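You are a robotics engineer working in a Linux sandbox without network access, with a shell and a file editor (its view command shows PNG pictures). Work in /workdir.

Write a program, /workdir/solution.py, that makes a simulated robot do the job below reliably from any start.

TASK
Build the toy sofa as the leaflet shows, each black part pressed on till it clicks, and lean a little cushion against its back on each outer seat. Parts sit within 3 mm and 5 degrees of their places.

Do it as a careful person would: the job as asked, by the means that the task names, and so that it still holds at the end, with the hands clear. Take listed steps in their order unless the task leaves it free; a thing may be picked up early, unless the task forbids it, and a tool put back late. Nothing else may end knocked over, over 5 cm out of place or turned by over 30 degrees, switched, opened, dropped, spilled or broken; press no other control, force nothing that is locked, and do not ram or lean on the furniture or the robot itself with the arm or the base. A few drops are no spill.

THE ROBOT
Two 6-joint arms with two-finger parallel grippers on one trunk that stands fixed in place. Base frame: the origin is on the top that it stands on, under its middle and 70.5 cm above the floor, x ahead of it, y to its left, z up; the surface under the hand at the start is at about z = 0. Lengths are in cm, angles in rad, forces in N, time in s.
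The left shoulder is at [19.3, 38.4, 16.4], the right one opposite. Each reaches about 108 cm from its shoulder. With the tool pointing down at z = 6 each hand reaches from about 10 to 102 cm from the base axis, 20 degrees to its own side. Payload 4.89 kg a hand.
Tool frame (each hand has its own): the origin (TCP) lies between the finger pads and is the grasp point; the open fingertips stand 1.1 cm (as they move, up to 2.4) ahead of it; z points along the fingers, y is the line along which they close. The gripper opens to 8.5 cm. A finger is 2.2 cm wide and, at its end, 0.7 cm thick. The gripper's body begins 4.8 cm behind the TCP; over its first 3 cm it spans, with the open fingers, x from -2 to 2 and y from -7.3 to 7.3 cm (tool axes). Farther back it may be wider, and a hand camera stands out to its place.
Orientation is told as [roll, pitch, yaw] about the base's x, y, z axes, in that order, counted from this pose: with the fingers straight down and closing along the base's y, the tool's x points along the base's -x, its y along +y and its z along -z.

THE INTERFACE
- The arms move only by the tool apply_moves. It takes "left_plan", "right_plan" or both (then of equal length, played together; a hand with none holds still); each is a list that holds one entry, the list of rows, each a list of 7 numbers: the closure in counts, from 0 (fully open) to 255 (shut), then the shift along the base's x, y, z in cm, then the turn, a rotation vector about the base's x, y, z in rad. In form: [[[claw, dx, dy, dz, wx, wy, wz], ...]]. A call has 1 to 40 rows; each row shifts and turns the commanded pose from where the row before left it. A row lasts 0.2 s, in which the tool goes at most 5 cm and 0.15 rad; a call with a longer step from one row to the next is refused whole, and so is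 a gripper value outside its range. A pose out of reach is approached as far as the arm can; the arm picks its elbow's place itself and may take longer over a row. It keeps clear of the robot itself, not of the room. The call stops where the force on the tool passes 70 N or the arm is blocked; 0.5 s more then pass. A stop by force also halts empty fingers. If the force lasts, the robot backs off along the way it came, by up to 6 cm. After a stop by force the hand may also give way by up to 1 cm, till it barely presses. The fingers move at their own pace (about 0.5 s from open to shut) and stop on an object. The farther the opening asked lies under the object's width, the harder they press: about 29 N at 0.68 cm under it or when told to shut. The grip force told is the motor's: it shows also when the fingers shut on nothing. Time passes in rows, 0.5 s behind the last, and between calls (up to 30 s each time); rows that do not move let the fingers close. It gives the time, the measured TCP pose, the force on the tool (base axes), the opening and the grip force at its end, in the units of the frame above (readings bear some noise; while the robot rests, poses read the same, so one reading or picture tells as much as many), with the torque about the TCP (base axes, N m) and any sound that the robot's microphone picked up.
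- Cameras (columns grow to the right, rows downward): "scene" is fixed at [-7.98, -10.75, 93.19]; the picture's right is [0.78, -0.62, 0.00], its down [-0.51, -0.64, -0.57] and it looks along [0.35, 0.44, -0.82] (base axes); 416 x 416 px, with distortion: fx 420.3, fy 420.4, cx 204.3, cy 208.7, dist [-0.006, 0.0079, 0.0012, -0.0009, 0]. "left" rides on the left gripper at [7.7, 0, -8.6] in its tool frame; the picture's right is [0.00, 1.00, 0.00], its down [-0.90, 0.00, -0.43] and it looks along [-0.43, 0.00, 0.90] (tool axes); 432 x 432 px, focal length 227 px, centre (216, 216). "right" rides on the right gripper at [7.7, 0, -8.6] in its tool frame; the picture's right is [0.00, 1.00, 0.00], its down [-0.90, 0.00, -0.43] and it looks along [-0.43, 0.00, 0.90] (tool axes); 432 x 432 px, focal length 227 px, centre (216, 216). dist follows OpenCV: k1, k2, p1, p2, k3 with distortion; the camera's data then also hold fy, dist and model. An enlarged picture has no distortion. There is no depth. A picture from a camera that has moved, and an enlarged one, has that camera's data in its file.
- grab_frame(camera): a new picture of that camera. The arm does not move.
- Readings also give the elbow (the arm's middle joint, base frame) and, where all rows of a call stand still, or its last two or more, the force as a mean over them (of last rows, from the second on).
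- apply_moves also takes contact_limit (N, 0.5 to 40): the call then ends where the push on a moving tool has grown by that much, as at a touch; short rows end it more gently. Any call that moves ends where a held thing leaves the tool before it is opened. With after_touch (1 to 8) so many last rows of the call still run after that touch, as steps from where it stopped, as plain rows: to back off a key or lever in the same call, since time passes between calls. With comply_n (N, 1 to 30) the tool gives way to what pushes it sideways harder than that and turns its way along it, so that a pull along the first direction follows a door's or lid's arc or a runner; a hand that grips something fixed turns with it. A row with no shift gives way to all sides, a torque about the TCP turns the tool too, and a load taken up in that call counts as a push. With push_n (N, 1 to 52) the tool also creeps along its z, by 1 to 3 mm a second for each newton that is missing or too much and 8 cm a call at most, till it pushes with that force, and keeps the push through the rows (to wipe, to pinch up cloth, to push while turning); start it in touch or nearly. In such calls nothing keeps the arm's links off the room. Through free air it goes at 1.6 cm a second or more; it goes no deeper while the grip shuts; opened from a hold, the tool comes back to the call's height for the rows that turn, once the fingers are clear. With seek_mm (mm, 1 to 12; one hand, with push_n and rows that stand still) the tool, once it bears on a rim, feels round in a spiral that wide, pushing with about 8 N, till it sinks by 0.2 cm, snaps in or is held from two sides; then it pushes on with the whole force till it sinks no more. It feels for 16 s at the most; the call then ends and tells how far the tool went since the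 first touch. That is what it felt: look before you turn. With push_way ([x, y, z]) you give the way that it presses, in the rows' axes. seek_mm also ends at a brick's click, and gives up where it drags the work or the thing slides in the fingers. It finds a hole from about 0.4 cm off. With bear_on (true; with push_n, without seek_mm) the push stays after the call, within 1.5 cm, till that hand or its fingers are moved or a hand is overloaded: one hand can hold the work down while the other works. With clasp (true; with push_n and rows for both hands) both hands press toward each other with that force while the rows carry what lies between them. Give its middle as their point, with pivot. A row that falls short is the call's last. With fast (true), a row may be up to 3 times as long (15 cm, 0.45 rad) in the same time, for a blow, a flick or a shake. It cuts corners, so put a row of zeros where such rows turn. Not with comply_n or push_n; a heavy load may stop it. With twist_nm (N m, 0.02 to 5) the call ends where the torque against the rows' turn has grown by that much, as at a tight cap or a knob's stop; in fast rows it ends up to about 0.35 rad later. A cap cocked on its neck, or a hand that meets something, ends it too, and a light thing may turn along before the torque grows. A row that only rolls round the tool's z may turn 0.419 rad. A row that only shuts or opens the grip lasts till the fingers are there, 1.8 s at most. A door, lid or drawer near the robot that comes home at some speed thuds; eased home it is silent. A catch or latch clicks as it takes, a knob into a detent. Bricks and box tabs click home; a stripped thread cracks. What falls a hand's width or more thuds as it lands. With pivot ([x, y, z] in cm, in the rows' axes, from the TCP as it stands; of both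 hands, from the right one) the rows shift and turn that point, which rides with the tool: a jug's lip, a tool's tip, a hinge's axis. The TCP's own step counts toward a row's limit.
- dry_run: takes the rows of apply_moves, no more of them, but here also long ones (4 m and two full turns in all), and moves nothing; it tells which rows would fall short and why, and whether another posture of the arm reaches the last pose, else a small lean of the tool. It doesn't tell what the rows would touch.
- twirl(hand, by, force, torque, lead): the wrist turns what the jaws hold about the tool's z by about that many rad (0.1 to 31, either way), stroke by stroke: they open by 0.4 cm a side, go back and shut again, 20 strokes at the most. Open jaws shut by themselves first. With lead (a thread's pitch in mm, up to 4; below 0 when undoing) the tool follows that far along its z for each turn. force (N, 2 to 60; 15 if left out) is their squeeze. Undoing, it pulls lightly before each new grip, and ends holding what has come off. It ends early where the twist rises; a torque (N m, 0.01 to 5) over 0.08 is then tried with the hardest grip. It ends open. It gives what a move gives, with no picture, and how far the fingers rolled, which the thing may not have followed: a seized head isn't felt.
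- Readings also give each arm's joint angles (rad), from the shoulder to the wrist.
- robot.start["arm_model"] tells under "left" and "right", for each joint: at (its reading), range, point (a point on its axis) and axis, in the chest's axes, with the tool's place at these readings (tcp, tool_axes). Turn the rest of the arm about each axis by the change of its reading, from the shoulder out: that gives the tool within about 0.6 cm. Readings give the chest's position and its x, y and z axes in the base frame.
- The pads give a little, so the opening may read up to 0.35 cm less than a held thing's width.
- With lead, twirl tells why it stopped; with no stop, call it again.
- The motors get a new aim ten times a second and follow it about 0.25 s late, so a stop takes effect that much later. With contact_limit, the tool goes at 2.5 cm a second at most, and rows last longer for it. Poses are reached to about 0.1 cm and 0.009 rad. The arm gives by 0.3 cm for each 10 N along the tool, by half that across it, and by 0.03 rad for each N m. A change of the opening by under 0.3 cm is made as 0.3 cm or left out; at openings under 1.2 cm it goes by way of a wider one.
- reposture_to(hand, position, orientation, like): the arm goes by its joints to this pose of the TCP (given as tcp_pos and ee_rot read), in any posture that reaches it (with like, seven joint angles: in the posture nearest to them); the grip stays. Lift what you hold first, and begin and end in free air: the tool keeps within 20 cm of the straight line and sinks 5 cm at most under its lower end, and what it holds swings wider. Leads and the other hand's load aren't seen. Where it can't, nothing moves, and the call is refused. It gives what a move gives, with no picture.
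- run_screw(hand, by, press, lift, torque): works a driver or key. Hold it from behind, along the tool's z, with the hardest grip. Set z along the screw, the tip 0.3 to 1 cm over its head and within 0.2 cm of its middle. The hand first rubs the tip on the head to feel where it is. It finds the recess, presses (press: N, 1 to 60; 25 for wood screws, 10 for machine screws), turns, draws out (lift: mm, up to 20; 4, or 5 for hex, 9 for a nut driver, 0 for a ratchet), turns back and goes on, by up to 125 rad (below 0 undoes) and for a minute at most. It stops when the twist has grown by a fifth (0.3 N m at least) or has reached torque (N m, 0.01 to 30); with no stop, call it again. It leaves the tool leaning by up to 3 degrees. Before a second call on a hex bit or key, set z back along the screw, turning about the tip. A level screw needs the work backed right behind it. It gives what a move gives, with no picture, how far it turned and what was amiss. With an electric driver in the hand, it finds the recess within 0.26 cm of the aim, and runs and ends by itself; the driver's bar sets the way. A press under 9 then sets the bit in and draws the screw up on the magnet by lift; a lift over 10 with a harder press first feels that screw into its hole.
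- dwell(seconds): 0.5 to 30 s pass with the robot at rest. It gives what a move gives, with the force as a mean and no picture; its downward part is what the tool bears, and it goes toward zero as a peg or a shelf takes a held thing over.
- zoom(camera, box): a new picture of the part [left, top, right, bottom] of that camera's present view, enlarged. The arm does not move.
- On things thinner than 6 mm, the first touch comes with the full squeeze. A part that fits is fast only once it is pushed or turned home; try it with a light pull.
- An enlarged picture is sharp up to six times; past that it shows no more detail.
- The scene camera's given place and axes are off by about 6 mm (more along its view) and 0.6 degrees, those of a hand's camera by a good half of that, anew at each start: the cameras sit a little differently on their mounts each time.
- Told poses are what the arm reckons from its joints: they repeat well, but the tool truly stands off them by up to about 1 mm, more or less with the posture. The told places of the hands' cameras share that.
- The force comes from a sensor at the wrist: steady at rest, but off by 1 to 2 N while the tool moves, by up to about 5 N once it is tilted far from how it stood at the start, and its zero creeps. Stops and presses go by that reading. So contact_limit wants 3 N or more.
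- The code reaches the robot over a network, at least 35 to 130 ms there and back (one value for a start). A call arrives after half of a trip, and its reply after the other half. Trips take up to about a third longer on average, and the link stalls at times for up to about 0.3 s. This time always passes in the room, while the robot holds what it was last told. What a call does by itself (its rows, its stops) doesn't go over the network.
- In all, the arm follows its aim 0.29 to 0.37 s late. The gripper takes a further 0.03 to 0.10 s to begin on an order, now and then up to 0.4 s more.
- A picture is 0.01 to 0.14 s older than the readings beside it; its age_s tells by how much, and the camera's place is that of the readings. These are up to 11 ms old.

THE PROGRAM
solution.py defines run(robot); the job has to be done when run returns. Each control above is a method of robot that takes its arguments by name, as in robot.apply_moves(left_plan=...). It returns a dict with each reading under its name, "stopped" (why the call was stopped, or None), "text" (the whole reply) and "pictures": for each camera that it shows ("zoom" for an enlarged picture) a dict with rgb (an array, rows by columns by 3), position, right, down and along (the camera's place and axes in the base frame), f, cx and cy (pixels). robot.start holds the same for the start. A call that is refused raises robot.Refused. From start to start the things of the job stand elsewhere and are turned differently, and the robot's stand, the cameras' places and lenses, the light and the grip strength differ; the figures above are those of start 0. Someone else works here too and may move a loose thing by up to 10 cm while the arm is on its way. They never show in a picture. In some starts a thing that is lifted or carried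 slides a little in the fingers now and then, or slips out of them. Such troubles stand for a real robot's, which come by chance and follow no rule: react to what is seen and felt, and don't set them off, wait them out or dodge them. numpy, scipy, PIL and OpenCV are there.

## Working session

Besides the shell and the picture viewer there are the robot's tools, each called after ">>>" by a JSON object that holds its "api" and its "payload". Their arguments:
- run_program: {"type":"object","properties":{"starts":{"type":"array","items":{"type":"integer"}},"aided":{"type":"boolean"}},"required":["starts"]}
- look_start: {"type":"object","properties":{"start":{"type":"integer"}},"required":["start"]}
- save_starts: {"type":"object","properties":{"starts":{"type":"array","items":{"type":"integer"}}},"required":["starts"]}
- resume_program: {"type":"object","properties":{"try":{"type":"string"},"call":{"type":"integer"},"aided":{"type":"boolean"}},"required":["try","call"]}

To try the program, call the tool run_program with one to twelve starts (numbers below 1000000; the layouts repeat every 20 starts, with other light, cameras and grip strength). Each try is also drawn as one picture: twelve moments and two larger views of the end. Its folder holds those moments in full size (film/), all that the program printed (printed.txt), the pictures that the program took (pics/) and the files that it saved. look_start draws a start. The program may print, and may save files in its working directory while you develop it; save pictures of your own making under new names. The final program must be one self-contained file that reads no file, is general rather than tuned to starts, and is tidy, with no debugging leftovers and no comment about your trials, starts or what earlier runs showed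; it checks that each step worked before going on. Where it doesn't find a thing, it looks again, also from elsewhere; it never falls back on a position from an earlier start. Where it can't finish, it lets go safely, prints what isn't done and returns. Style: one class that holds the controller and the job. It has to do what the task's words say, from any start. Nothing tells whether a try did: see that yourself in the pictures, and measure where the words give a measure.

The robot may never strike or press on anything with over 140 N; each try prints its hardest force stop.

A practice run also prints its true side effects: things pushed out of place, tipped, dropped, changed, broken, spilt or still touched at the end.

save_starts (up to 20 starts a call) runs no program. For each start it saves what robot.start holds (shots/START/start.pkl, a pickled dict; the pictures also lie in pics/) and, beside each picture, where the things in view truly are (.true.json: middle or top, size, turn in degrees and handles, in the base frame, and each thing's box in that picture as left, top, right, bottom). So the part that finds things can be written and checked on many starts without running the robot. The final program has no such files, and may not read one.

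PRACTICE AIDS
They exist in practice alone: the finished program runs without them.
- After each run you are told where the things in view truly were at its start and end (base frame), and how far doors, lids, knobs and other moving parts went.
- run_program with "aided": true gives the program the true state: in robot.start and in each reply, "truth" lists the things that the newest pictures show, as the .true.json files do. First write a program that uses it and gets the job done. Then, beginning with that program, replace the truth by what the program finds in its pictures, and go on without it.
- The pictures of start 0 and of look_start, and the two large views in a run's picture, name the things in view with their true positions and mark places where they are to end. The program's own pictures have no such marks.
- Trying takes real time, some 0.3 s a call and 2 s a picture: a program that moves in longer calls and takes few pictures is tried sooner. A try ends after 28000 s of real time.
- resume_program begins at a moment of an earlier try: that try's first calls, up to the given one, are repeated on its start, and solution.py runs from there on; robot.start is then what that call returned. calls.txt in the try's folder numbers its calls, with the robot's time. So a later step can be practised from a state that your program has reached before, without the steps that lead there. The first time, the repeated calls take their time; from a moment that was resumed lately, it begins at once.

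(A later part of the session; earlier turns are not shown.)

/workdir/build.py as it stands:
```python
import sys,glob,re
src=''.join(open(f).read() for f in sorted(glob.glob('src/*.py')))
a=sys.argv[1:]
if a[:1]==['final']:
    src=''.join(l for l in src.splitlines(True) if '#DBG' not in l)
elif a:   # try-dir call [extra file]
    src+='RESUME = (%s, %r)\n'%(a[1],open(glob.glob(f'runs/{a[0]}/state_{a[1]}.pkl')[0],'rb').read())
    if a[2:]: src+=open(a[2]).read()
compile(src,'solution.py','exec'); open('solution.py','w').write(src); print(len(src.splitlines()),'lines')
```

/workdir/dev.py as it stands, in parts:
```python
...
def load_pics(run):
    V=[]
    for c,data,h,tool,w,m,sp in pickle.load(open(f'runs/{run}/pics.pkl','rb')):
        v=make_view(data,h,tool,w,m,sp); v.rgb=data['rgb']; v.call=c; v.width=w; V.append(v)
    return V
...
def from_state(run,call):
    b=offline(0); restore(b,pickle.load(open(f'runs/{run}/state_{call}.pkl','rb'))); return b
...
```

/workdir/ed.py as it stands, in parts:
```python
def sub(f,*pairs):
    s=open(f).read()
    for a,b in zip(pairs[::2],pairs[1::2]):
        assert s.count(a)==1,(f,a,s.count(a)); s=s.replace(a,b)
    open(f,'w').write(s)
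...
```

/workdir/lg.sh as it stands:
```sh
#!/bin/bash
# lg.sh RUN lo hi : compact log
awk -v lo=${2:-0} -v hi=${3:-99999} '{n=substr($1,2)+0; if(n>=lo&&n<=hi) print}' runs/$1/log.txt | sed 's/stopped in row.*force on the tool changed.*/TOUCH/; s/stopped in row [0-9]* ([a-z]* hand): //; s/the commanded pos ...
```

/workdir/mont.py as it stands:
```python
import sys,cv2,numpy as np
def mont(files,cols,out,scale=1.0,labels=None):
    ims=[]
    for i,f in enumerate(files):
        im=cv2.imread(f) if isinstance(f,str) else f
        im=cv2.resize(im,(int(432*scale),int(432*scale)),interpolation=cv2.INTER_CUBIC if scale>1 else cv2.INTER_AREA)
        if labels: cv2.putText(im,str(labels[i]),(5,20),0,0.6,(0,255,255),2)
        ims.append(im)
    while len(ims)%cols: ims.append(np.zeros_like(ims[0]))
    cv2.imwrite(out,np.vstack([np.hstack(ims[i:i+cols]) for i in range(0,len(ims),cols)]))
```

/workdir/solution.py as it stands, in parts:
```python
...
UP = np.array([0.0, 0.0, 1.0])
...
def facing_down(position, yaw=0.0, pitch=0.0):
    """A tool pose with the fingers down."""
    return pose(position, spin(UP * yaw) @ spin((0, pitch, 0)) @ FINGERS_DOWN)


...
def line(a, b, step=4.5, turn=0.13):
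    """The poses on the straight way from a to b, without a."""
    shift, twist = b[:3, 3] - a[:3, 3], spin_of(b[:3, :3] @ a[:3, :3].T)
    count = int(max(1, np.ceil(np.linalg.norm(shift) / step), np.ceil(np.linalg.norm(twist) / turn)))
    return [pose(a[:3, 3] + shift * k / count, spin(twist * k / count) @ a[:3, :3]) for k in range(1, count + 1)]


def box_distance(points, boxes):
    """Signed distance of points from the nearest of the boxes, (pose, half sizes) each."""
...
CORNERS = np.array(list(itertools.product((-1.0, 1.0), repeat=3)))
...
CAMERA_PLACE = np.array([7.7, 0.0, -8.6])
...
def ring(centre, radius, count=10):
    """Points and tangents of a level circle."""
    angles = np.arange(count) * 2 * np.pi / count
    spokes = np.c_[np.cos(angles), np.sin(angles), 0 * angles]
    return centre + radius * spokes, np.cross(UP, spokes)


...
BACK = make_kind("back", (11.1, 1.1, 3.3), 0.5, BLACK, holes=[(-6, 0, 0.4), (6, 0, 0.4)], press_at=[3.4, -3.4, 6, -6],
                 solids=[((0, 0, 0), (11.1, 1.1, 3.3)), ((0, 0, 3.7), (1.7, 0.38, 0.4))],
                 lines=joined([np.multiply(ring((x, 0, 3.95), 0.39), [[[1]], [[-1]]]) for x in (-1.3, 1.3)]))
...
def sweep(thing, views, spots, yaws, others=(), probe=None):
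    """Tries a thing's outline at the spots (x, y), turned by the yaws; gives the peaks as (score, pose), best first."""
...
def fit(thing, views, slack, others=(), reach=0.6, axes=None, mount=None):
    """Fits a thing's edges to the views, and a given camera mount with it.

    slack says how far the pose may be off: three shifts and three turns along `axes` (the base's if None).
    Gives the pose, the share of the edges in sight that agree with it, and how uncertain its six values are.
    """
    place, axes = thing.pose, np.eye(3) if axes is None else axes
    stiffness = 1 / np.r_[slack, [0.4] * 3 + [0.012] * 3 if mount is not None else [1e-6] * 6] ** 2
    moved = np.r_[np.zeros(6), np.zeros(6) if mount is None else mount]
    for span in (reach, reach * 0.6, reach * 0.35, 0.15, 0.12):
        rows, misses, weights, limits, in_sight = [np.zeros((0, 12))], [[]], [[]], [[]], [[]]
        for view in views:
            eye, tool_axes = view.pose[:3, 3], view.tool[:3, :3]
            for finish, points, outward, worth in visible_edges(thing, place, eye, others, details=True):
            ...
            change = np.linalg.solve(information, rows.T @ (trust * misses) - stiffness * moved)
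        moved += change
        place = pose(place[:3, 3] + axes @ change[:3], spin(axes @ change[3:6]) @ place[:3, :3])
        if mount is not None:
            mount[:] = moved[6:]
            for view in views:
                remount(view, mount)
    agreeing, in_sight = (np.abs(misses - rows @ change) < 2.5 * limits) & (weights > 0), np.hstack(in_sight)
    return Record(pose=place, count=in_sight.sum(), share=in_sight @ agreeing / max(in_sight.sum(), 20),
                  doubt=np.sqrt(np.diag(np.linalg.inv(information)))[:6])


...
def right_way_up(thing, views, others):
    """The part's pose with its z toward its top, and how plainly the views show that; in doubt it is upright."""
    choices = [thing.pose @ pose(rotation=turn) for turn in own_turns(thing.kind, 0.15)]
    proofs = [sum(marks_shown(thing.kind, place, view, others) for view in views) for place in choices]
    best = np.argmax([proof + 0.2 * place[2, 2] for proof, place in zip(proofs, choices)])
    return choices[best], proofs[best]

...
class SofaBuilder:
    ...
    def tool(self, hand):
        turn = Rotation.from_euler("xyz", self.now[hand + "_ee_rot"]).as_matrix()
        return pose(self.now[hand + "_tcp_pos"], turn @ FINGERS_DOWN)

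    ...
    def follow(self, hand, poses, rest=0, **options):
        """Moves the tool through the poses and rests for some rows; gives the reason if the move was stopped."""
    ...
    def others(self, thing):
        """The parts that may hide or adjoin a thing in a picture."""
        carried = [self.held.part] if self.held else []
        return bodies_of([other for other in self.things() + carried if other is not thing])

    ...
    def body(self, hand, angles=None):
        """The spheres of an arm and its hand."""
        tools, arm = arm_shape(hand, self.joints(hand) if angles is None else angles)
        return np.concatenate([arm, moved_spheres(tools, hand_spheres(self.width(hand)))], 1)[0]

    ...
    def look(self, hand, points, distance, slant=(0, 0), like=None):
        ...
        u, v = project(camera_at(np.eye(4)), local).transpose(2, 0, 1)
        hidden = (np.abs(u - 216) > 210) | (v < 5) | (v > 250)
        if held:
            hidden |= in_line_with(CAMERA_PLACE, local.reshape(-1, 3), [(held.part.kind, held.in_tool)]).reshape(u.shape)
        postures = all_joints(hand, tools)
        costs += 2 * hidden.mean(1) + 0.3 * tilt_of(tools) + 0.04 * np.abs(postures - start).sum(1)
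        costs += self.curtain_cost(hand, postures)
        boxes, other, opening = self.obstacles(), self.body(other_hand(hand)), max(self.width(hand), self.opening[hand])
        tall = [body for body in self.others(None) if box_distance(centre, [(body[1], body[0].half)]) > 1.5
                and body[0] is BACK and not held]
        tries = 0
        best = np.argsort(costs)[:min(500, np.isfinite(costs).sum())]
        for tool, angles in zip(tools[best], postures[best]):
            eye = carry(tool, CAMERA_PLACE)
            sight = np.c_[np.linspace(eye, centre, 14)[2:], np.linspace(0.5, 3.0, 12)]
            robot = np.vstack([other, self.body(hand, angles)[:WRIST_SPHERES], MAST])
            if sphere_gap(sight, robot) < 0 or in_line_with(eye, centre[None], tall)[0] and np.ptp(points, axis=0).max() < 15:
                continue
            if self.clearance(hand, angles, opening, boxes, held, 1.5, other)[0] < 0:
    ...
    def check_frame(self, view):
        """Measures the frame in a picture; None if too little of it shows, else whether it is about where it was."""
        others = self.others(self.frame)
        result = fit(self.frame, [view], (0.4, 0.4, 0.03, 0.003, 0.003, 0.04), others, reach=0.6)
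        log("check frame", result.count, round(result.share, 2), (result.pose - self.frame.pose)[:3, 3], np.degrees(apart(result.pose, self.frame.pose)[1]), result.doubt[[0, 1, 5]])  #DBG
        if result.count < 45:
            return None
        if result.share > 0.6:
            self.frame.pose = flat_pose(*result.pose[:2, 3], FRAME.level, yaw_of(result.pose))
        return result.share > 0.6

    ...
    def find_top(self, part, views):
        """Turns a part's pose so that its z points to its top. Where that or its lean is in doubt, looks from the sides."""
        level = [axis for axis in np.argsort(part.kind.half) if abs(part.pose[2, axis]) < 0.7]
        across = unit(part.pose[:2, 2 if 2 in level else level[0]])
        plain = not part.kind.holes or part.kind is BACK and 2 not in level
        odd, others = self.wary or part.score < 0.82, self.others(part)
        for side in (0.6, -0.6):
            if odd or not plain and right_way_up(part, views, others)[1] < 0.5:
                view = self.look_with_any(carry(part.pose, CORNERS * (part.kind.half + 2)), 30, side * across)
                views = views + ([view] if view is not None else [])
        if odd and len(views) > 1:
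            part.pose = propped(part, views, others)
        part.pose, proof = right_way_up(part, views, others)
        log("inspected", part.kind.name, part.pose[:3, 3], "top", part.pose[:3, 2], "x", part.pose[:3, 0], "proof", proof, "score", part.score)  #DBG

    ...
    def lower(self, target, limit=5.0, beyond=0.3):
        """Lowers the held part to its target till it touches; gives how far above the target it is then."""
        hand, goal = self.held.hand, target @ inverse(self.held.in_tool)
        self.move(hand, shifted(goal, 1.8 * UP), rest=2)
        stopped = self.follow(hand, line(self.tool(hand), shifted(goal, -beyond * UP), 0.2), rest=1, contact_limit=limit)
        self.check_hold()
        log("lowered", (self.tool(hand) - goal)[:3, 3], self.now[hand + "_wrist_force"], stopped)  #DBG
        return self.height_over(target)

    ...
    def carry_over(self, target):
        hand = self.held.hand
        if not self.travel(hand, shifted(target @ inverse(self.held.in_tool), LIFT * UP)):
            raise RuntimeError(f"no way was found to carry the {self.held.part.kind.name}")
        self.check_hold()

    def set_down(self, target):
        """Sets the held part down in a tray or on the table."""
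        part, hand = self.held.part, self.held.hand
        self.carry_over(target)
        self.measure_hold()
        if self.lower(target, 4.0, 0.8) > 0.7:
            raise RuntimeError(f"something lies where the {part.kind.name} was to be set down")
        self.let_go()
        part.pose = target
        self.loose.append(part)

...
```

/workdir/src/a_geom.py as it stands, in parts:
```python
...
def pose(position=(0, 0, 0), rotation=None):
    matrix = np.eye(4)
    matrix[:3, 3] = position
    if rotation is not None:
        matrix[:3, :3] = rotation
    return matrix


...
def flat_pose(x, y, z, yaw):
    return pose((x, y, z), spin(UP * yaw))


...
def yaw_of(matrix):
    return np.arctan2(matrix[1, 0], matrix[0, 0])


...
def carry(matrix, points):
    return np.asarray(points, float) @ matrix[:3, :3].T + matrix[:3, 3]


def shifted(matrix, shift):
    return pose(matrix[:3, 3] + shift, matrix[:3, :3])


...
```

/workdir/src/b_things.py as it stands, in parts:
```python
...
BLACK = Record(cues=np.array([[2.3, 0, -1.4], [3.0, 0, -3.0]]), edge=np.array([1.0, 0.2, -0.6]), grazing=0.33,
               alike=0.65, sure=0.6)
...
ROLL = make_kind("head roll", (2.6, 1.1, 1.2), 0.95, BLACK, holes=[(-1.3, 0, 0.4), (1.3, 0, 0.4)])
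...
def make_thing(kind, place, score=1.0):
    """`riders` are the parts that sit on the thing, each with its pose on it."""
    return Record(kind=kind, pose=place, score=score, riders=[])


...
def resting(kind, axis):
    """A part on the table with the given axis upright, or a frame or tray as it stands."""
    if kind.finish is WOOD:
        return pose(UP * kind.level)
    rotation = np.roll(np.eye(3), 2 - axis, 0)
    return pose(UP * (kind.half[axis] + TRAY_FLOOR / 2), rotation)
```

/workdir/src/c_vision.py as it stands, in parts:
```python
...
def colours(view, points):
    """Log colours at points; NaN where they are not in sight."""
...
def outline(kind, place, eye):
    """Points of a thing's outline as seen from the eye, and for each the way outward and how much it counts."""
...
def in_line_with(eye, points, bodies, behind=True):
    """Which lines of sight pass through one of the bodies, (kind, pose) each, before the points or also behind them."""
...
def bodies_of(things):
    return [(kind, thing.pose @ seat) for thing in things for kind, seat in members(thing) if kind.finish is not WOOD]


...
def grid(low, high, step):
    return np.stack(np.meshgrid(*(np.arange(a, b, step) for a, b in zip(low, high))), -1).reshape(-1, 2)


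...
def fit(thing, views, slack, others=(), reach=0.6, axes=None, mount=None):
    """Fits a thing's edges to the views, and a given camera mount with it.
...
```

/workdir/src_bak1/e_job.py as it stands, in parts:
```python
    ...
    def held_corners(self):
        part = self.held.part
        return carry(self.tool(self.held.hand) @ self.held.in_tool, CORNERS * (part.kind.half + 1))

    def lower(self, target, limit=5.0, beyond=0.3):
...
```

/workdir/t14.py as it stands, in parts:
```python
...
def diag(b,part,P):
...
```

```bash
cd /workdir && cat dev.py && cat t22.py && cat ed.py && cat x4.py x5.py; tail -3 x.py
```

```text
import pickle,time,sys,glob
for f in sorted(glob.glob('src/*.py')):
    if 'e_job' in f: continue
    exec(compile(open(f).read()+(open('src/e_job.py').read() if 'd_motion' in f else ''),f,'exec'))
np.set_printoptions(precision=2,suppress=True,linewidth=170)
from mont import mont
from util import gam
KIND={'seat':SEAT,'arm':ARM,'back':BACK,'roll':ROLL,'cushion':CUSHION,'frame':FRAME,'seats':LONG_TRAY,'arms':WIDE_TRAY}
def true_thing(t):
    k=KIND.get(t['name'].split()[-1])
    if k is None or 'centre' not in t: return None
    c=np.array(t['centre'],float); y=np.radians(t['yaw'])
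    if k is FRAME: P=flat_pose(c[0],c[1],1.6,y)
    elif k is LONG_TRAY: P=flat_pose(c[0],c[1],1.4,y+np.pi/2)
    elif k is WIDE_TRAY: P=flat_pose(c[0],c[1],1.2,y)
    elif k is BACK: P=flat_pose(c[0],c[1],c[2]-.4,y)
    elif k is ARM and t['tilt']>45: P=flat_pose(*c,y)@pose((0,0,0),spin([0,np.pi/2,0]))
    else: P=flat_pose(*c,y)
    return make_thing(k,P)
def load(n,mounts=None):
    d=pickle.load(open(f'data/{n}.pkl','rb')); V=[]
    for s in d['shots']:
        v=make_view(s['data'],s['hand'],s['tool'],s['width'],np.zeros(6) if mounts is None else mounts[s['hand']],s['spheres']); v.tag=s['tag']; v.rgb=s['data']['rgb']; V.append(v)
    return V,[x for x in map(true_thing,d['truth']) if x is not None]
def draw(v,things,scale=1,others=()):
    im=gam(v.rgb[:,:,::-1].copy(),.65); im[np.isnan(v.image[...,0])]//=2
    im=cv2.resize(im,None,fx=scale,fy=scale,interpolation=cv2.INTER_CUBIC)
    for t in things:
        for _,P,*_ in visible_edges(t,t.pose,v.pose[:3,3],others,True):
            for u in project(v,P):
                if np.abs(u).max()<2000: cv2.circle(im,tuple(np.round((u+.5)*scale-.5).astype(int).tolist()),1 if scale>1 or v.f>300 else 0,(0,0,255),-1)
    return im
def yaw_err(a,b):
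    R=a[:3,:3].T@b[:3,:3]; return min(apart(pose((0,0,0),R@Q),np.eye(4))[1] for Q in QUARTER_TURNS)
class Stub:
    Refused=ValueError
    def __init__(s): s.start={}
def offline(n):
    b=SofaBuilder(Stub()); d=pickle.load(open(f'data/{n}.pkl','rb')); T=[x for x in map(true_thing,d['truth']) if x is not None]
    for h,y in (('left',35),('right',-35)):
        q=joints_for(h,facing_down((31,y,45))); b.now[h+'_joint angles']=np.insert(q,2,0); b.now[h+'_tcp_pos']=[31,y,45]; b.now[h+'_ee_rot']=[0,0,0]; b.now[h+'_grip_width']=8.5
    b.frame=[t for t in T if t.kind is FRAME][0]; b.trays=[t for t in T if t.kind.rim]; b.loose=[t for t in T if t.kind.finish is not WOOD]
    b.left_end=max(42,max(carry(t.pose,CORNERS*t.kind.half)[:,1].max() for t in b.trays)); b.mark_zone(); return b
def load_pics(run):
    V=[]
    for c,data,h,tool,w,m,sp in pickle.load(open(f'runs/{run}/pics.pkl','rb')):
        v=make_view(data,h,tool,w,m,sp); v.rgb=data['rgb']; v.call=c; v.width=w; V.append(v)
    return V
def show(run,lo,hi,name='v/a.png',cols=4,size=400):
    V=[v for v in load_pics(run) if lo<=v.call<=hi]; ims=[]
    for v in V:
        im=cv2.resize(gam(v.rgb[:,:,::-1].copy(),.65),(size,size),interpolation=cv2.INTER_AREA); cv2.putText(im,'%d %s'%(v.call,v.hand),(4,16),0,.55,(0,0,255),1); ims.append(im)
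    while len(ims)%cols: ims.append(ims[0]*0)
    cv2.imwrite(name,np.vstack([np.hstack(ims[k:k+cols]) for k in range(0,len(ims),cols)])); return V
def from_state(run,call):
    b=offline(0); restore(b,pickle.load(open(f'runs/{run}/state_{call}.pkl','rb'))); return b
STEPS_=[(s.name,s.kind,s.seats+s.askew) for s in STEPS]
exec(open('dev.py').read())
at=np.array([29.5,1.5,5]); ims=[]
for v in load_pics('024_start16'):
    if v.call>556 and shown([v],at+CORNERS*3).all():
        u=project(v,at); r=7*v.f/np.linalg.norm(v.pose[:3,3]-at)
        M=np.array([[200/r,0,200-u[0]*200/r],[0,200/r,200-u[1]*200/r]]); im=cv2.warpAffine(gam(v.rgb[:,:,::-1].copy(),.55),M,(400,400),flags=cv2.INTER_CUBIC)
        cv2.putText(im,'%d %s %.0f'%(v.call,v.hand,r),(4,16),0,.5,(0,0,255),1); ims.append((r,v.call,im))
ims.sort(key=lambda e:-e[0]); print([(round(e[0]),e[1]) for e in ims]); 
cv2.imwrite('v/a.png',np.hstack([e[2] for e in ims[:1]+ims[3:4]+[x for x in ims if x[1]==559]+ims[-5:-4]]))
def sub(f,*pairs):
    s=open(f).read()
    for a,b in zip(pairs[::2],pairs[1::2]):
        assert s.count(a)==1,(f,a,s.count(a)); s=s.replace(a,b)
    open(f,'w').write(s)
def between(f,a,b,new):
    s=open(f).read(); i=s.index(a); j=s.index(b,i); open(f,'w').write(s[:i]+new+s[j:])
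A,B,C,G,D,J,Z=['src/'+n+'.py' for n in ('a_geom','b_things','c_vision','c_wgrasp','d_motion','e_job','z_debug')]
def resumed(b):
    plain=SofaBuilder.bring; rng=np.random.default_rng(SEED)
    def bring(self,seat):
        held=self.held; todo=DROPS.get(held.part.kind.name)
        if not todo: return plain(self,seat)
        share,high,tilt=todo.pop(0); h=held.hand; t=self.tool(h); goal=self.frame.pose@seat@inverse(held.in_tool)
        if share>0:
            way=self.route(h,self.joints(h),shifted(goal,high*UP),self.width(h),self.obstacles(),held); self.follow(h,way[:max(1,int(len(way)*share))],rest=1)
        else: self.move(h,shifted(t,(high-LIFT)*UP))
        t=self.tool(h); self.move(h,pose(t[:3,3],spin(held.part.pose[:3,0]*tilt)@t[:3,:3]))
        o=self.opening[h]; log('DROP',held.part.kind.name,held.part.pose[:3,3]); self.set_opening(h,held.width+2); self.set_opening(h,o)
        raise RuntimeError('dropped on purpose')
    SofaBuilder.bring=bring; b.build()
def flip(b):
    near=None
    for leg in range(6):
        part=b.inspect(SEAT,near)
        if part.pose[2,2]<-.7: return
        keep=part.pose; part.pose=flat_pose(*keep[:3,3],0)
        targets=[place@pose(rotation=spin((np.pi,0,0))) for place in b.free_places(part)][::3]; part.pose=keep
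        fp=b.free_places
        def both(p):
            k=p.pose; p.pose=k@pose(rotation=spin((np.pi,0,0))) if k[2,2]>.7 else k; r=fp(p); p.pose=k; return r
        b.free_places=both; plan=b.take(part,targets); del b.free_places; b.set_down(plan.target); near=plan.target[:3,3]; log('FLIP leg',leg)
_res=resumed
def resumed(b):
    if FLIP: flip(b)
    _res(b)
    if FLIP: flip(b)
    _res(b)
SEED=0; FLIP=True; DROPS={'seat':[(1,6,.3),(1,9,.6)],'arm':[(1,6,.2)],'back':[(1,5,.15)],'head roll':[(1,5,.2)],'cushion':[(1,6,.3)]}
```

View /workdir/v/a.png

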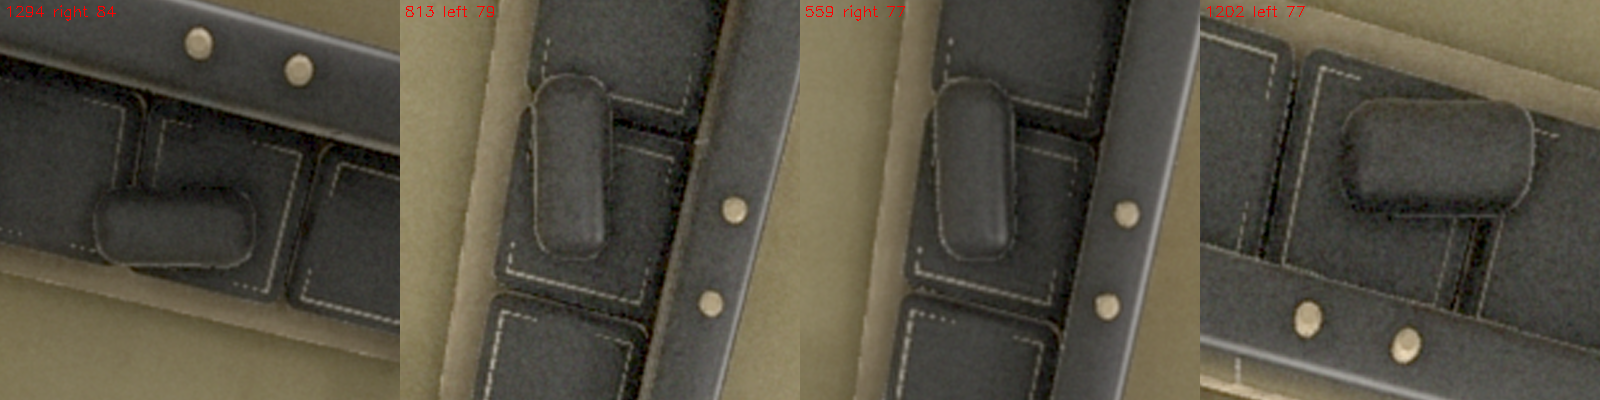

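```bash
cd /workdir && rm -rf src_bak4 && cp -r src src_bak4 && ./lg.sh 024_start16 420 600 200 | head -50; ls runs/024_start16 | head -30
```

```text
[422 807s] check frame 337.0 0.95 [ 0.01 -0.06 0. ] 0.071 [0.02 0.02 0. ]
[423 807s] in hand 43.0 1.0 0.95 [ 0.05 -0.01 -0.1 ] 0.266 6.6
[426 810s] in hand 42.0 0.98 0.95 [ 0.02 0. -0.1 ] 0.264 6.6
[427 810s] check frame 152.0 0.95 [-0.05 0.03 0. ] 0.05 [0.04 0.03 0.01]
[429 815s] > TOUCH
[429 815s] lowered [0.01 0.03 0.05] [1.0, -0.8, -2.1] TOUCH
[431 818s] ===== right arm
[432 818s] dry left [23.79 35.79 18.27] left hand would fall short: row 16 (row 16: the arm would meet the robot's body; short by 0.4 cm and 0.035 rad; no clear posture reaches the last pose
[435 823s] stock [23.79 42.35] he2(24.9,33.5,1.7)0.92 ba2(33.9,33.0,3.8)0.74 ar0(23.9,42.9,1.6)0.87 cu2(47.5,-21.1,2.8)0.89 cu2(47.5,-13.7,2.8)0.87 he0(23.1,32.8,3.1)0.69
[441 829s] inspected arm [23.93 42.89 1.6 ] top [ 0.98 -0.2 0. ] x [-0. 0. 1.] proof 0.0 score 0.873
[445 844s] plan right cost 8.003 width 4.6 grasp [2.35 0.63 0. ] [-0.97 -0.26 0. ] tilts 0.262 0.262 to [ 37.37 -17.64 1.6 ]
[446 844s] hover 60.6 0.95 [-0.11 -0.36 -0.04] 0.365
[449 850s] gripped 4.6 31.5 [-0.4, -0.3, 2.3] [ 0.05 -0.03 0.04]
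[453 858s] in hand 16.2 0.51 0.6 [ 0.01 -0. 0.07] 0.034 4.6
[455 863s] lowered [0.03 0.07 0.47] [-0.3, 0.2, 1.8] TOUCH
[457 866s] ===== right arm
[460 868s] stock [ 37.37 -17.64] ar0(37.3,-17.7,1.6)0.94 he2(24.9,33.5,1.7)0.92 ba2(33.9,33.0,3.8)0.74 cu2(47.5,-21.1,2.8)0.89 cu2(47.5,-13.7,2.8)0.87 he0(23.1,32.8,3.1)0.69
[463 874s] inspected arm [ 37.34 -17.66 1.6 ] top [0.51 0.86 0. ] x [-0. 0. 1.] proof 1.0 score 0.938
[465 881s] plan right cost 5.182 width 6.6 grasp [1.08 0. 1.08] [-0.71 0. -0.71] tilts 0.785 0.785 to [38.98 0.23 4.7 ]
[466 881s] hover 51.4 0.977 [-0.08 -0.01 -0. ] 0.124
[469 887s] gripped 6.6 29.9 [-2.2, 0.8, -0.6] [-0.03 -0.01 -0.05]
[474 899s] check frame 333.4 0.97 [-0.04 -0.08 -0.01] 0.152 [0.02 0.02 0. ]
[475 899s] in hand 38.0 0.58 1.0 [0.05 0.02 0.59] 0.443 6.6
[478 903s] in hand 55.0 1.0 1.0 [-0.03 0.04 0.6 ] 0.456 6.6
[479 903s] check frame 70.0 0.9 [ 0.02 0.03 -0. ] 0.4 [0.03 0.08 0.01]
[481 908s] lowered [ 0.02 -0.05 -0.12] [-0.1, -0.9, 6.8] None
[482 909s] > None snap 
[482 909s] pushed [-0.01 -0.04 -0.25] [-1.0, -4.7, 18.0]
[484 914s] ===== back
[487 918s] stock [33.93 32.99] ba2(33.9,33.0,3.8)1.00 he2(24.9,33.5,1.7)0.92 cu2(47.5,-21.1,2.8)0.89 cu2(47.5,-13.7,2.8)0.87 he0(23.1,32.8,3.1)0.69
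[487 918s] inspected back [33.87 33.03 3.8 ] top [-0. 0. 1.] x [-0.05 -1. 0. ] proof 0.0 score 0.999
[489 922s] plan right cost 1.775 width 2.2 grasp [-0. 0. 2.07] [ 0. 0. -1.] tilts 0.0 0.0 to [28.27 -2.19 5.7 ]
[490 922s] hover 96.2 0.921 [ 0.02 -0.01 -0.01] 0.036
[493 928s] gripped 2.2 32.0 [-1.0, 0.3, 0.6] [-0.01 0.03 -0.06]
[496 934s] DROP back [28.39 -1.93 10.65]
[498 938s] MISHAP dropped on purpose 
[502 944s] in hand 44.2 0.43 0.9 [-0.05 -0. 0.8 ] 0.203 2.2
[504 948s] lowered [ 0.03 -0.01 0.1 ] [-0.8, -0.6, -0.3] TOUCH
[507 954s] ===== back
[510 958s] stock [33.89 33.03] ba2(33.9,33.1,3.8)1.00 he2(24.9,33.5,1.7)0.92 cu2(47.5,-21.1,2.8)0.89 cu2(47.5,-13.7,2.8)0.87 he0(23.1,32.8,3.1)0.69
[516 970s] propped 0.94 0.93 [33.91 33.16 3.68] 0.736
[516 970s] inspected back [33.86 33.16 3.75] top [-0. 0. 1.] x [-0.05 -1. 0. ] proof 0.0 score 1.0
[518 975s] plan right cost 1.785 width 2.2 grasp [-0. 0. 2.07] [ 0. 0. -1.] tilts 0.0 0.0 to [28.27 -2.19 5.7 ]
[519 975s] hover 96.2 0.942 [ 0.01 0.02 -0.01] 0.038
[522 981s] gripped 2.2 30.2 [-1.4, -0.7, 2.1] [ 0.02 -0. -0.01]
[526 986s] check frame 324.8 0.91 [-0.15 0.01 -0. ] 0.601 [0.03 0.02 0. ]
[527 986s] in hand 44.6 0.96 0.96 [-0.02 0.04 -0.02] 0.191 2.2
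[530 989s] in hand 30.2 0.93 0.93 [-0.02 0.02 -0.07] 0.192 2.2
[531 989s] check frame 150.0 0.99 [-0.02 -0.05 -0. ] 0.033 [0.02 0.03 0.01]
[533 993s] lowered [0.01 0. 1.06] [-0.2, 0.0, -0.2] TOUCH
calls.txt
film
film.png
log.txt
pics
pics.pkl
printed.txt
solution.py
state_1108.pkl
state_1146.pkl
state_1234.pkl
state_127.pkl
state_1354.pkl
state_146.pkl
state_166.pkl
state_260.pkl
state_287.pkl
state_319.pkl
state_342.pkl
state_373.pkl
state_396.pkl
state_431.pkl
state_457.pkl
state_484.pkl
state_507.pkl
state_536.pkl
state_556.pkl
state_618.pkl
state_810.pkl
state_868.pkl
```

```bash
cd /workdir && cat > t23.py <<'EOF'
exec(open('dev.py').read())
b=from_state('024_start16',618)
V={v.call:v for v in load_pics('024_start16')}
built=bodies_of([b.frame])
import itertools
RIM=Record(edge=None)
_ve=visible_edges
def visible_edges(thing,place,eye,others=(),details=False):
    pts,out,worth=outline(thing.kind,place,eye)
    clear=~in_line_with(eye,pts-0.2*out,others,behind=False)
    return [(RIM,pts[clear],out[clear],np.ones(clear.sum()))] if clear.any() else []
for calls in ((1294,),(559,),(1202,),(813,),(1294,1202)):
    views=[V[c] for c in calls]; t0=time.time(); R=[]
    for kind,axis in ((ROLL,2),):
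        for x,y,yaw in itertools.product(np.arange(-7,7.1,1),np.arange(-3,1.6,1),np.arange(10)*np.pi/10):
            P=b.frame.pose@flat_pose(x,y,2.8+kind.half[axis],yaw)
            r=fit(make_thing(kind,P),views,(0.6,0.6,0.05,1e-3,1e-3,0.2),built,reach=0.8)
            R.append((r.share,r.pose))
    R.sort(key=lambda e:-e[0]); out=[]
    for s,P in R:
        if all(np.linalg.norm(P[:3,3]-Q[:3,3])>1 for _,Q in out): out.append((s,P))
    print(calls,round(time.time()-t0),[(round(s,2),P[:2,3].round(1),round(np.degrees(yaw_of(P)))%180) for s,P in out[:4]])
EOF
python3 t23.py
```

```text
(1294,) 5 [(0.98, array([26.7,  4.7]), 167), (0.98, array([26.8,  0.5]), 168), (0.98, array([22.7,  1.4]), 167), (0.95, array([23.3,  4.3]), 76)]
(559,) 5 [(1.0, array([34.4, -1.4]), 168), (0.98, array([22.1,  2.9]), 77), (0.98, array([30.2,  2.4]), 1), (0.98, array([29.1,  1.9]), 116)]
(1202,) 5 [(1.0, array([35.6, -0.4]), 77), (1.0, array([34.5, -1.1]), 95), (1.0, array([28.4,  0.2]), 119), (1.0, array([27.4,  0.5]), 79)]
(813,) 5 [(1.0, array([33.2, -0.7]), 79), (1.0, array([31.6, -0.5]), 168), (1.0, array([30.6,  0.4]), 1), (1.0, array([30.2,  2.5]), 1)]
(1294, 1202) 8 [(0.96, array([34.6, -1.1]), 98), (0.95, array([22.1,  2.7]), 78), (0.95, array([35.5, -0. ]), 78), (0.94, array([22.9,  1.3]), 168)]
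```

```bash
cd /workdir && cat > t23.py <<'EOF'
exec(open('dev.py').read())
b=from_state('024_start16',618)
V={v.call:v for v in load_pics('024_start16')}
built=bodies_of([b.frame])
def rim_sweep(kind,axis,views):
    spots=grid((-8,-4),(8,2),0.15); R=[]
    shifts=(np.c_[spots,0*spots[:,0]]@b.frame.pose[:3,:3].T).astype(np.float32)[:,None]
    for yaw in np.arange(0,np.pi,0.07):
        P=b.frame.pose@flat_pose(0,0,2.8+kind.half[axis],yaw)@pose(rotation=resting(kind,axis)[:3,:3]); tot=0
        for v in views:
            pts,out,w=outline(kind,P,v.pose[:3,3])
            tone=np.array([colours(v,(pts+s*out).astype(np.float32)+shifts)@BLACK.edge for s in (-.2,-.08,0.04,.16)])
            val=np.clip((np.ptp(tone,axis=0)-0.1)/0.2,0,1)
            inner=colours(v,carry(P,np.c_[grid(-kind.half[:2]+.5,kind.half[:2]-.45,.3),np.full(len(grid(-kind.half[:2]+.5,kind.half[:2]-.45,.3)),kind.half[2])]).astype(np.float32)+shifts)
            warm=np.nanmax(inner[...,0]-inner[...,2],1)-np.nanmedian(inner[...,0]-inner[...,2],1)
            tot=tot+np.nan_to_num(val).mean(1)-WW*np.nan_to_num(warm)
        k=np.argsort(-tot)[:30]; R+=[(tot[j]/len(views),shifted(P,shifts[j,0])) for j in k]
    R.sort(key=lambda e:-e[0]); out=[]
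    for s,P in R:
        if all(np.linalg.norm(P[:3,3]-Q[:3,3])>1.5 for _,Q in out): out.append((s,P))
    return out
import warnings; warnings.simplefilter('ignore')
for WW in (0,1):
  for calls in ((1294,),(559,),(1202,),(813,),(1294,1202),(559,1202,1294)):
    t0=time.time(); out=rim_sweep(ROLL,2,[V[c] for c in calls])
    print(WW,calls,round(time.time()-t0),[(round(s,2),P[:2,3].round(1),round(np.degrees(yaw_of(P)))%180) for s,P in out[:3]])
EOF
python3 t23.py
```

```text
0 (1294,) 4 [(0.79, array([30.4,  2.5]), 179), (0.77, array([28.9,  0.5]), 167), (0.72, array([25.8,  2.3]), 76)]
0 (559,) 4 [(0.8, array([29. ,  0.2]), 175), (0.75, array([30.2,  2.4]), 179), (0.69, array([34.5, -1.4]), 171)]
0 (1202,) 4 [(0.87, array([30.6,  2.4]), 179), (0.82, array([28.4,  0.5]), 167), (0.67, array([27.4,  2.1]), 92)]
0 (813,) 4 [(0.86, array([28.9,  0.4]), 179), (0.74, array([30.7,  2.6]), 179), (0.68, array([34.4, -0.9]), 160)]
0 (1294, 1202) 8 [(0.83, array([30.4,  2.5]), 179), (0.78, array([28.9,  0.5]), 167), (0.66, array([25.8,  2.3]), 76)]
0 (559, 1202, 1294) 12 [(0.77, array([30.6,  2.4]), 179), (0.72, array([28.9,  0.4]), 167), (0.66, array([25.8,  2.3]), 76)]
1 (1294,) 4 [(0.65, array([30.4,  2.5]), 175), (0.64, array([29.2,  0.4]), 179), (0.55, array([33.5, -1.3]), 164)]
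1 (559,) 4 [(0.69, array([29. ,  0.2]), 175), (0.57, array([30.4,  2.3]), 179), (0.55, array([34.5, -1.4]), 171)]
1 (1202,) 4 [(0.68, array([28.9,  0.5]), 167), (0.64, array([30.5,  2.3]), 179), (0.55, array([23.4,  1.6]), 171)]
1 (813,) 4 [(0.76, array([29.3,  0.4]), 179), (0.56, array([33.8, -0.9]), 167), (0.56, array([29.3,  2.4]), 179)]
1 (1294, 1202) 8 [(0.65, array([28.9,  0.5]), 167), (0.64, array([30.4,  2.5]), 175), (0.49, array([34. , -0.6]), 167)]
1 (559, 1202, 1294) 11 [(0.6, array([28.9,  0.4]), 175), (0.54, array([30.4,  2.5]), 175), (0.46, array([34. , -0.6]), 167)]
```

```bash
cd /workdir; python3 build.py final && awk 'length>120{print FILENAME":"FNR": "$0}' solution.py; python3 -m pyflakes solution.py 2>&1 | head; python3 - <<'EOF'
import ast,re,collections
s=open('solution.py').read(); t=ast.parse(s)
names=set()
for n in ast.walk(t):
    if isinstance(n,(ast.FunctionDef,ast.ClassDef)): names.add(n.name)
for n in t.body:
    if isinstance(n,ast.Assign):
        for x in ast.walk(n.targets[0]):
            if isinstance(x,ast.Name): names.add(x.id)
for n in sorted(names):
    if len(re.findall(r'\b'+n+r'\b',s))<2: print('unused',n)
for f in ast.walk(t):
    if isinstance(f,ast.FunctionDef):
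        st={x.id for x in ast.walk(f) if isinstance(x,ast.Name) and isinstance(x.ctx,ast.Store)}|{a.arg for a in f.args.args}
        ld={x.id for x in ast.walk(f) if isinstance(x,ast.Name) and isinstance(x.ctx,ast.Load)}
        if st-ld-{'_'}: print(f.name,st-ld)
for a in ('doubt','count','share','first','level','rim','press_at','slack','bumps','wary','gripped','origin'):
    print(a,len(re.findall(r'\.'+a+r'\b',s)),end='; ')
EOF
```

```text
1711 lines
solution.py:403:     pad, knuckle = (0, y + 0.4, tip - 1.9) + CORNERS * (1.25, 0.55, 2.05), (0, y + 0.8, tip - 2.4) + CORNERS * (0.9, 0.8, 1.9)
solution.py:572:             found += [make_thing(kind, place, score) for score, place in sweep(thing, views, points[:, :2], yaws, others)]
solution.py:661:     """Measures a loose part and scores it anew. Unless it plainly leans, it lies flat on a floor of about that level."""
solution.py:704:         return np.nan_to_num(np.clip((ridge - 0.08) / 0.2, 0, 1))[~in_line_with(eye, across[:, 9], others)].sum() / len(points)
solution.py:709:             brightness = colours(view, carry(place, centres[:, None] + np.vstack([[0, 0, 0], ring(0, radius + 0.25, 8)[0]])))
solution.py:737:     """The ways to hold a part between the pads: tool poses in the part's frame, widths, costs, and which are turned alike."""
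solution.py:763:     """For each grasp of a part at this place, the cost of leaning and of tight room; inf where the hand does not fit."""
solution.py:1066:             hidden |= in_line_with(CAMERA_PLACE, local.reshape(-1, 3), [(held.part.kind, held.in_tool)]).reshape(u.shape)
solution.py:1079:             if sphere_gap(sight, robot) < 0 or in_line_with(eye, centre[None], tall)[0] and np.ptp(points, axis=0).max() < 15:
solution.py:1148:             points = carry(self.frame.pose, CORNERS * (4.5, 5.5, 1) + (7.5 * end, 0, 0) if end else CORNERS * (14, 8, 1))
solution.py:1226:         for thing in sorted([thing for thing in found if thing.score > thing.kind.finish.sure] + unseen, key=rank, reverse=True):
solution.py:1286:         """Turns a part's pose so that its z points to its top. Where that or its lean is in doubt, looks from the sides."""
solution.py:1307:             guess = choices[0] if near is None else min(choices, key=lambda thing: np.linalg.norm(thing.pose[:3, 3] - near))
solution.py:1509:         stopped = self.follow(hand, line(self.tool(hand), shifted(goal, -beyond * UP), 0.2), rest=1, contact_limit=limit)
solution.py:1558:             tools = [facing_down(UP, yaw_of(target) + k * np.pi / 2, pitch) for pitch in (0, 0.2, -0.2) for k in range(4)]
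solution.py:1664:         """Takes a part to its seat, or to a tray if it has to be turned first; gives where it is then if still loose."""
python3.13: No module named pyflakes
unused __init__
unused run
find_top {'proof'}
lower {'stopped'}
set_down {'hand'}
doubt 0; count 2; share 16; first 0; level 6; rim 1; press_at 1; slack 5; bumps 3; wary 4; gripped 2; origin 2; 
```

```bash
cd /workdir && cat > e1.py <<'EOF'
exec(open('ed.py').read())
sub(C,
'''    pad, knuckle = (0, y + 0.4, tip - 1.9) + CORNERS * (1.25, 0.55, 2.05), (0, y + 0.8, tip - 2.4) + CORNERS * (0.9, 0.8, 1.9)
''','''    pad = (0, y + 0.4, tip - 1.9) + CORNERS * (1.25, 0.55, 2.05)
    knuckle = (0, y + 0.8, tip - 2.4) + CORNERS * (0.9, 0.8, 1.9)
''',
'''            found += [make_thing(kind, place, score) for score, place in sweep(thing, views, points[:, :2], yaws, others)]
''','''            peaks = sweep(thing, views, points[:, :2], yaws, others)
            found += [make_thing(kind, place, score) for score, place in peaks]
''',
'"""Measures a loose part and scores it anew. Unless it plainly leans, it lies flat on a floor of about that level."""',
'"""Measures a loose part and scores it anew. Unless it plainly leans, it lies flat at about the floor\'s level."""',
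'''        return np.nan_to_num(np.clip((ridge - 0.08) / 0.2, 0, 1))[~in_line_with(eye, across[:, 9], others)].sum() / len(points)
''','''        return np.mean(np.nan_to_num(np.clip((ridge - 0.08) / 0.2, 0, 1)) * ~in_line_with(eye, across[:, 9], others))
''',
'''            brightness = colours(view, carry(place, centres[:, None] + np.vstack([[0, 0, 0], ring(0, radius + 0.25, 8)[0]])))
''','''            probes = np.vstack([[0, 0, 0], ring(0, radius + 0.25, 8)[0]])
            brightness = colours(view, carry(place, centres[:, None] + probes))
''',
"    Gives the pose, the share of the edges in sight that agree with it, and how uncertain its six values are.\n",
"    Gives the pose, the count of the edges in sight and the share of them that agree with it.\n",
'''    return Record(pose=place, count=in_sight.sum(), share=in_sight @ agreeing / max(in_sight.sum(), 20),
                  doubt=np.sqrt(np.diag(np.linalg.inv(information)))[:6])
''','''    return Record(pose=place, count=in_sight.sum(), share=in_sight @ agreeing / max(in_sight.sum(), 20))
''')
sub(G,
'"""The ways to hold a part between the pads: tool poses in the part\'s frame, widths, costs, and which are turned alike."""',
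'"""The ways to hold a part: tool poses in the part\'s frame, widths, costs, and families that are turned alike."""',
'"""For each grasp of a part at this place, the cost of leaning and of tight room; inf where the hand does not fit."""',
'"""For each grasp of a part at this place, the cost of leaning and of tight room; inf where no hand fits."""')
sub(D,
'''            hidden |= in_line_with(CAMERA_PLACE, local.reshape(-1, 3), [(held.part.kind, held.in_tool)]).reshape(u.shape)
''','''            load = [(held.part.kind, held.in_tool)]
            hidden |= in_line_with(CAMERA_PLACE, local.reshape(-1, 3), load).reshape(u.shape)
''',
'''        tall = [body for body in self.others(None) if box_distance(centre, [(body[1], body[0].half)]) > 1.5
                and body[0] is BACK and not held]
''','''        screens = [(kind, place) for kind, place in self.others(None) if kind is BACK and not held
                   and box_distance(centre, [(place, kind.half)]) > 1.5 and np.ptp(points, axis=0).max() < 15]
''',
'''in_line_with(eye, centre[None], tall)[0] and np.ptp(points, axis=0).max() < 15:''','''in_line_with(eye, centre[None], screens)[0]:''')
sub(J,
'''            points = carry(self.frame.pose, CORNERS * (4.5, 5.5, 1) + (7.5 * end, 0, 0) if end else CORNERS * (14, 8, 1))
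''','''            points = carry(self.frame.pose, CORNERS * ((4.5, 5.5, 1) if end else (14, 8, 1)) + (7.5 * end, 0, 0))
''',
", result.doubt[[0, 1, 5]])",")",
'''        for thing in sorted([thing for thing in found if thing.score > thing.kind.finish.sure] + unseen, key=rank, reverse=True):
''','''        sure = [thing for thing in found if thing.score > thing.kind.finish.sure]
        for thing in sorted(sure + unseen, key=rank, reverse=True):
''',
'"""Turns a part\'s pose so that its z points to its top. Where that or its lean is in doubt, looks from the sides."""',
'"""Turns a part\'s pose so that its z points to its top; looks from the sides if that or its lean is unsure."""',
'''        part.pose, proof = right_way_up(part, views, others)
''','''        part.pose = right_way_up(part, views, others)[0]
        proof = right_way_up(part, views, others)[1]  #DBG
''',
'''            guess = choices[0] if near is None else min(choices, key=lambda thing: np.linalg.norm(thing.pose[:3, 3] - near))
''','''            guess = min(choices, key=lambda thing: 0 if near is None else np.linalg.norm(thing.pose[:3, 3] - near))
''',
'''        stopped = self.follow(hand, line(self.tool(hand), shifted(goal, -beyond * UP), 0.2), rest=1, contact_limit=limit)
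''','''        self.follow(hand, line(self.tool(hand), shifted(goal, -beyond * UP), 0.2), rest=1, contact_limit=limit)
''',
'''self.now[hand + "_wrist_force"], stopped)  #DBG
        return self.height_over''','''self.now[hand + "_wrist_force"], self.now["stopped"])  #DBG
        return self.height_over''',
'''        part, hand = self.held.part, self.held.hand
        self.carry_over(target)
''','''        part = self.held.part
        self.carry_over(target)
''',
'''            tools = [facing_down(UP, yaw_of(target) + k * np.pi / 2, pitch) for pitch in (0, 0.2, -0.2) for k in range(4)]
''','''            tools = [facing_down(UP, yaw_of(target) + quarter * np.pi / 2, pitch)
                     for pitch in (0, 0.2, -0.2) for quarter in range(4)]
''',
'"""Takes a part to its seat, or to a tray if it has to be turned first; gives where it is then if still loose."""',
'"""Takes a part to its seat, or to a tray if it has to be turned first; gives its place if it stays loose."""')
EOF
python3 e1.py && python3 build.py final && awk 'length>120{print FILENAME":"FNR": "$0}' solution.py; python3 build.py
```

```text
1716 lines
1799 lines
```

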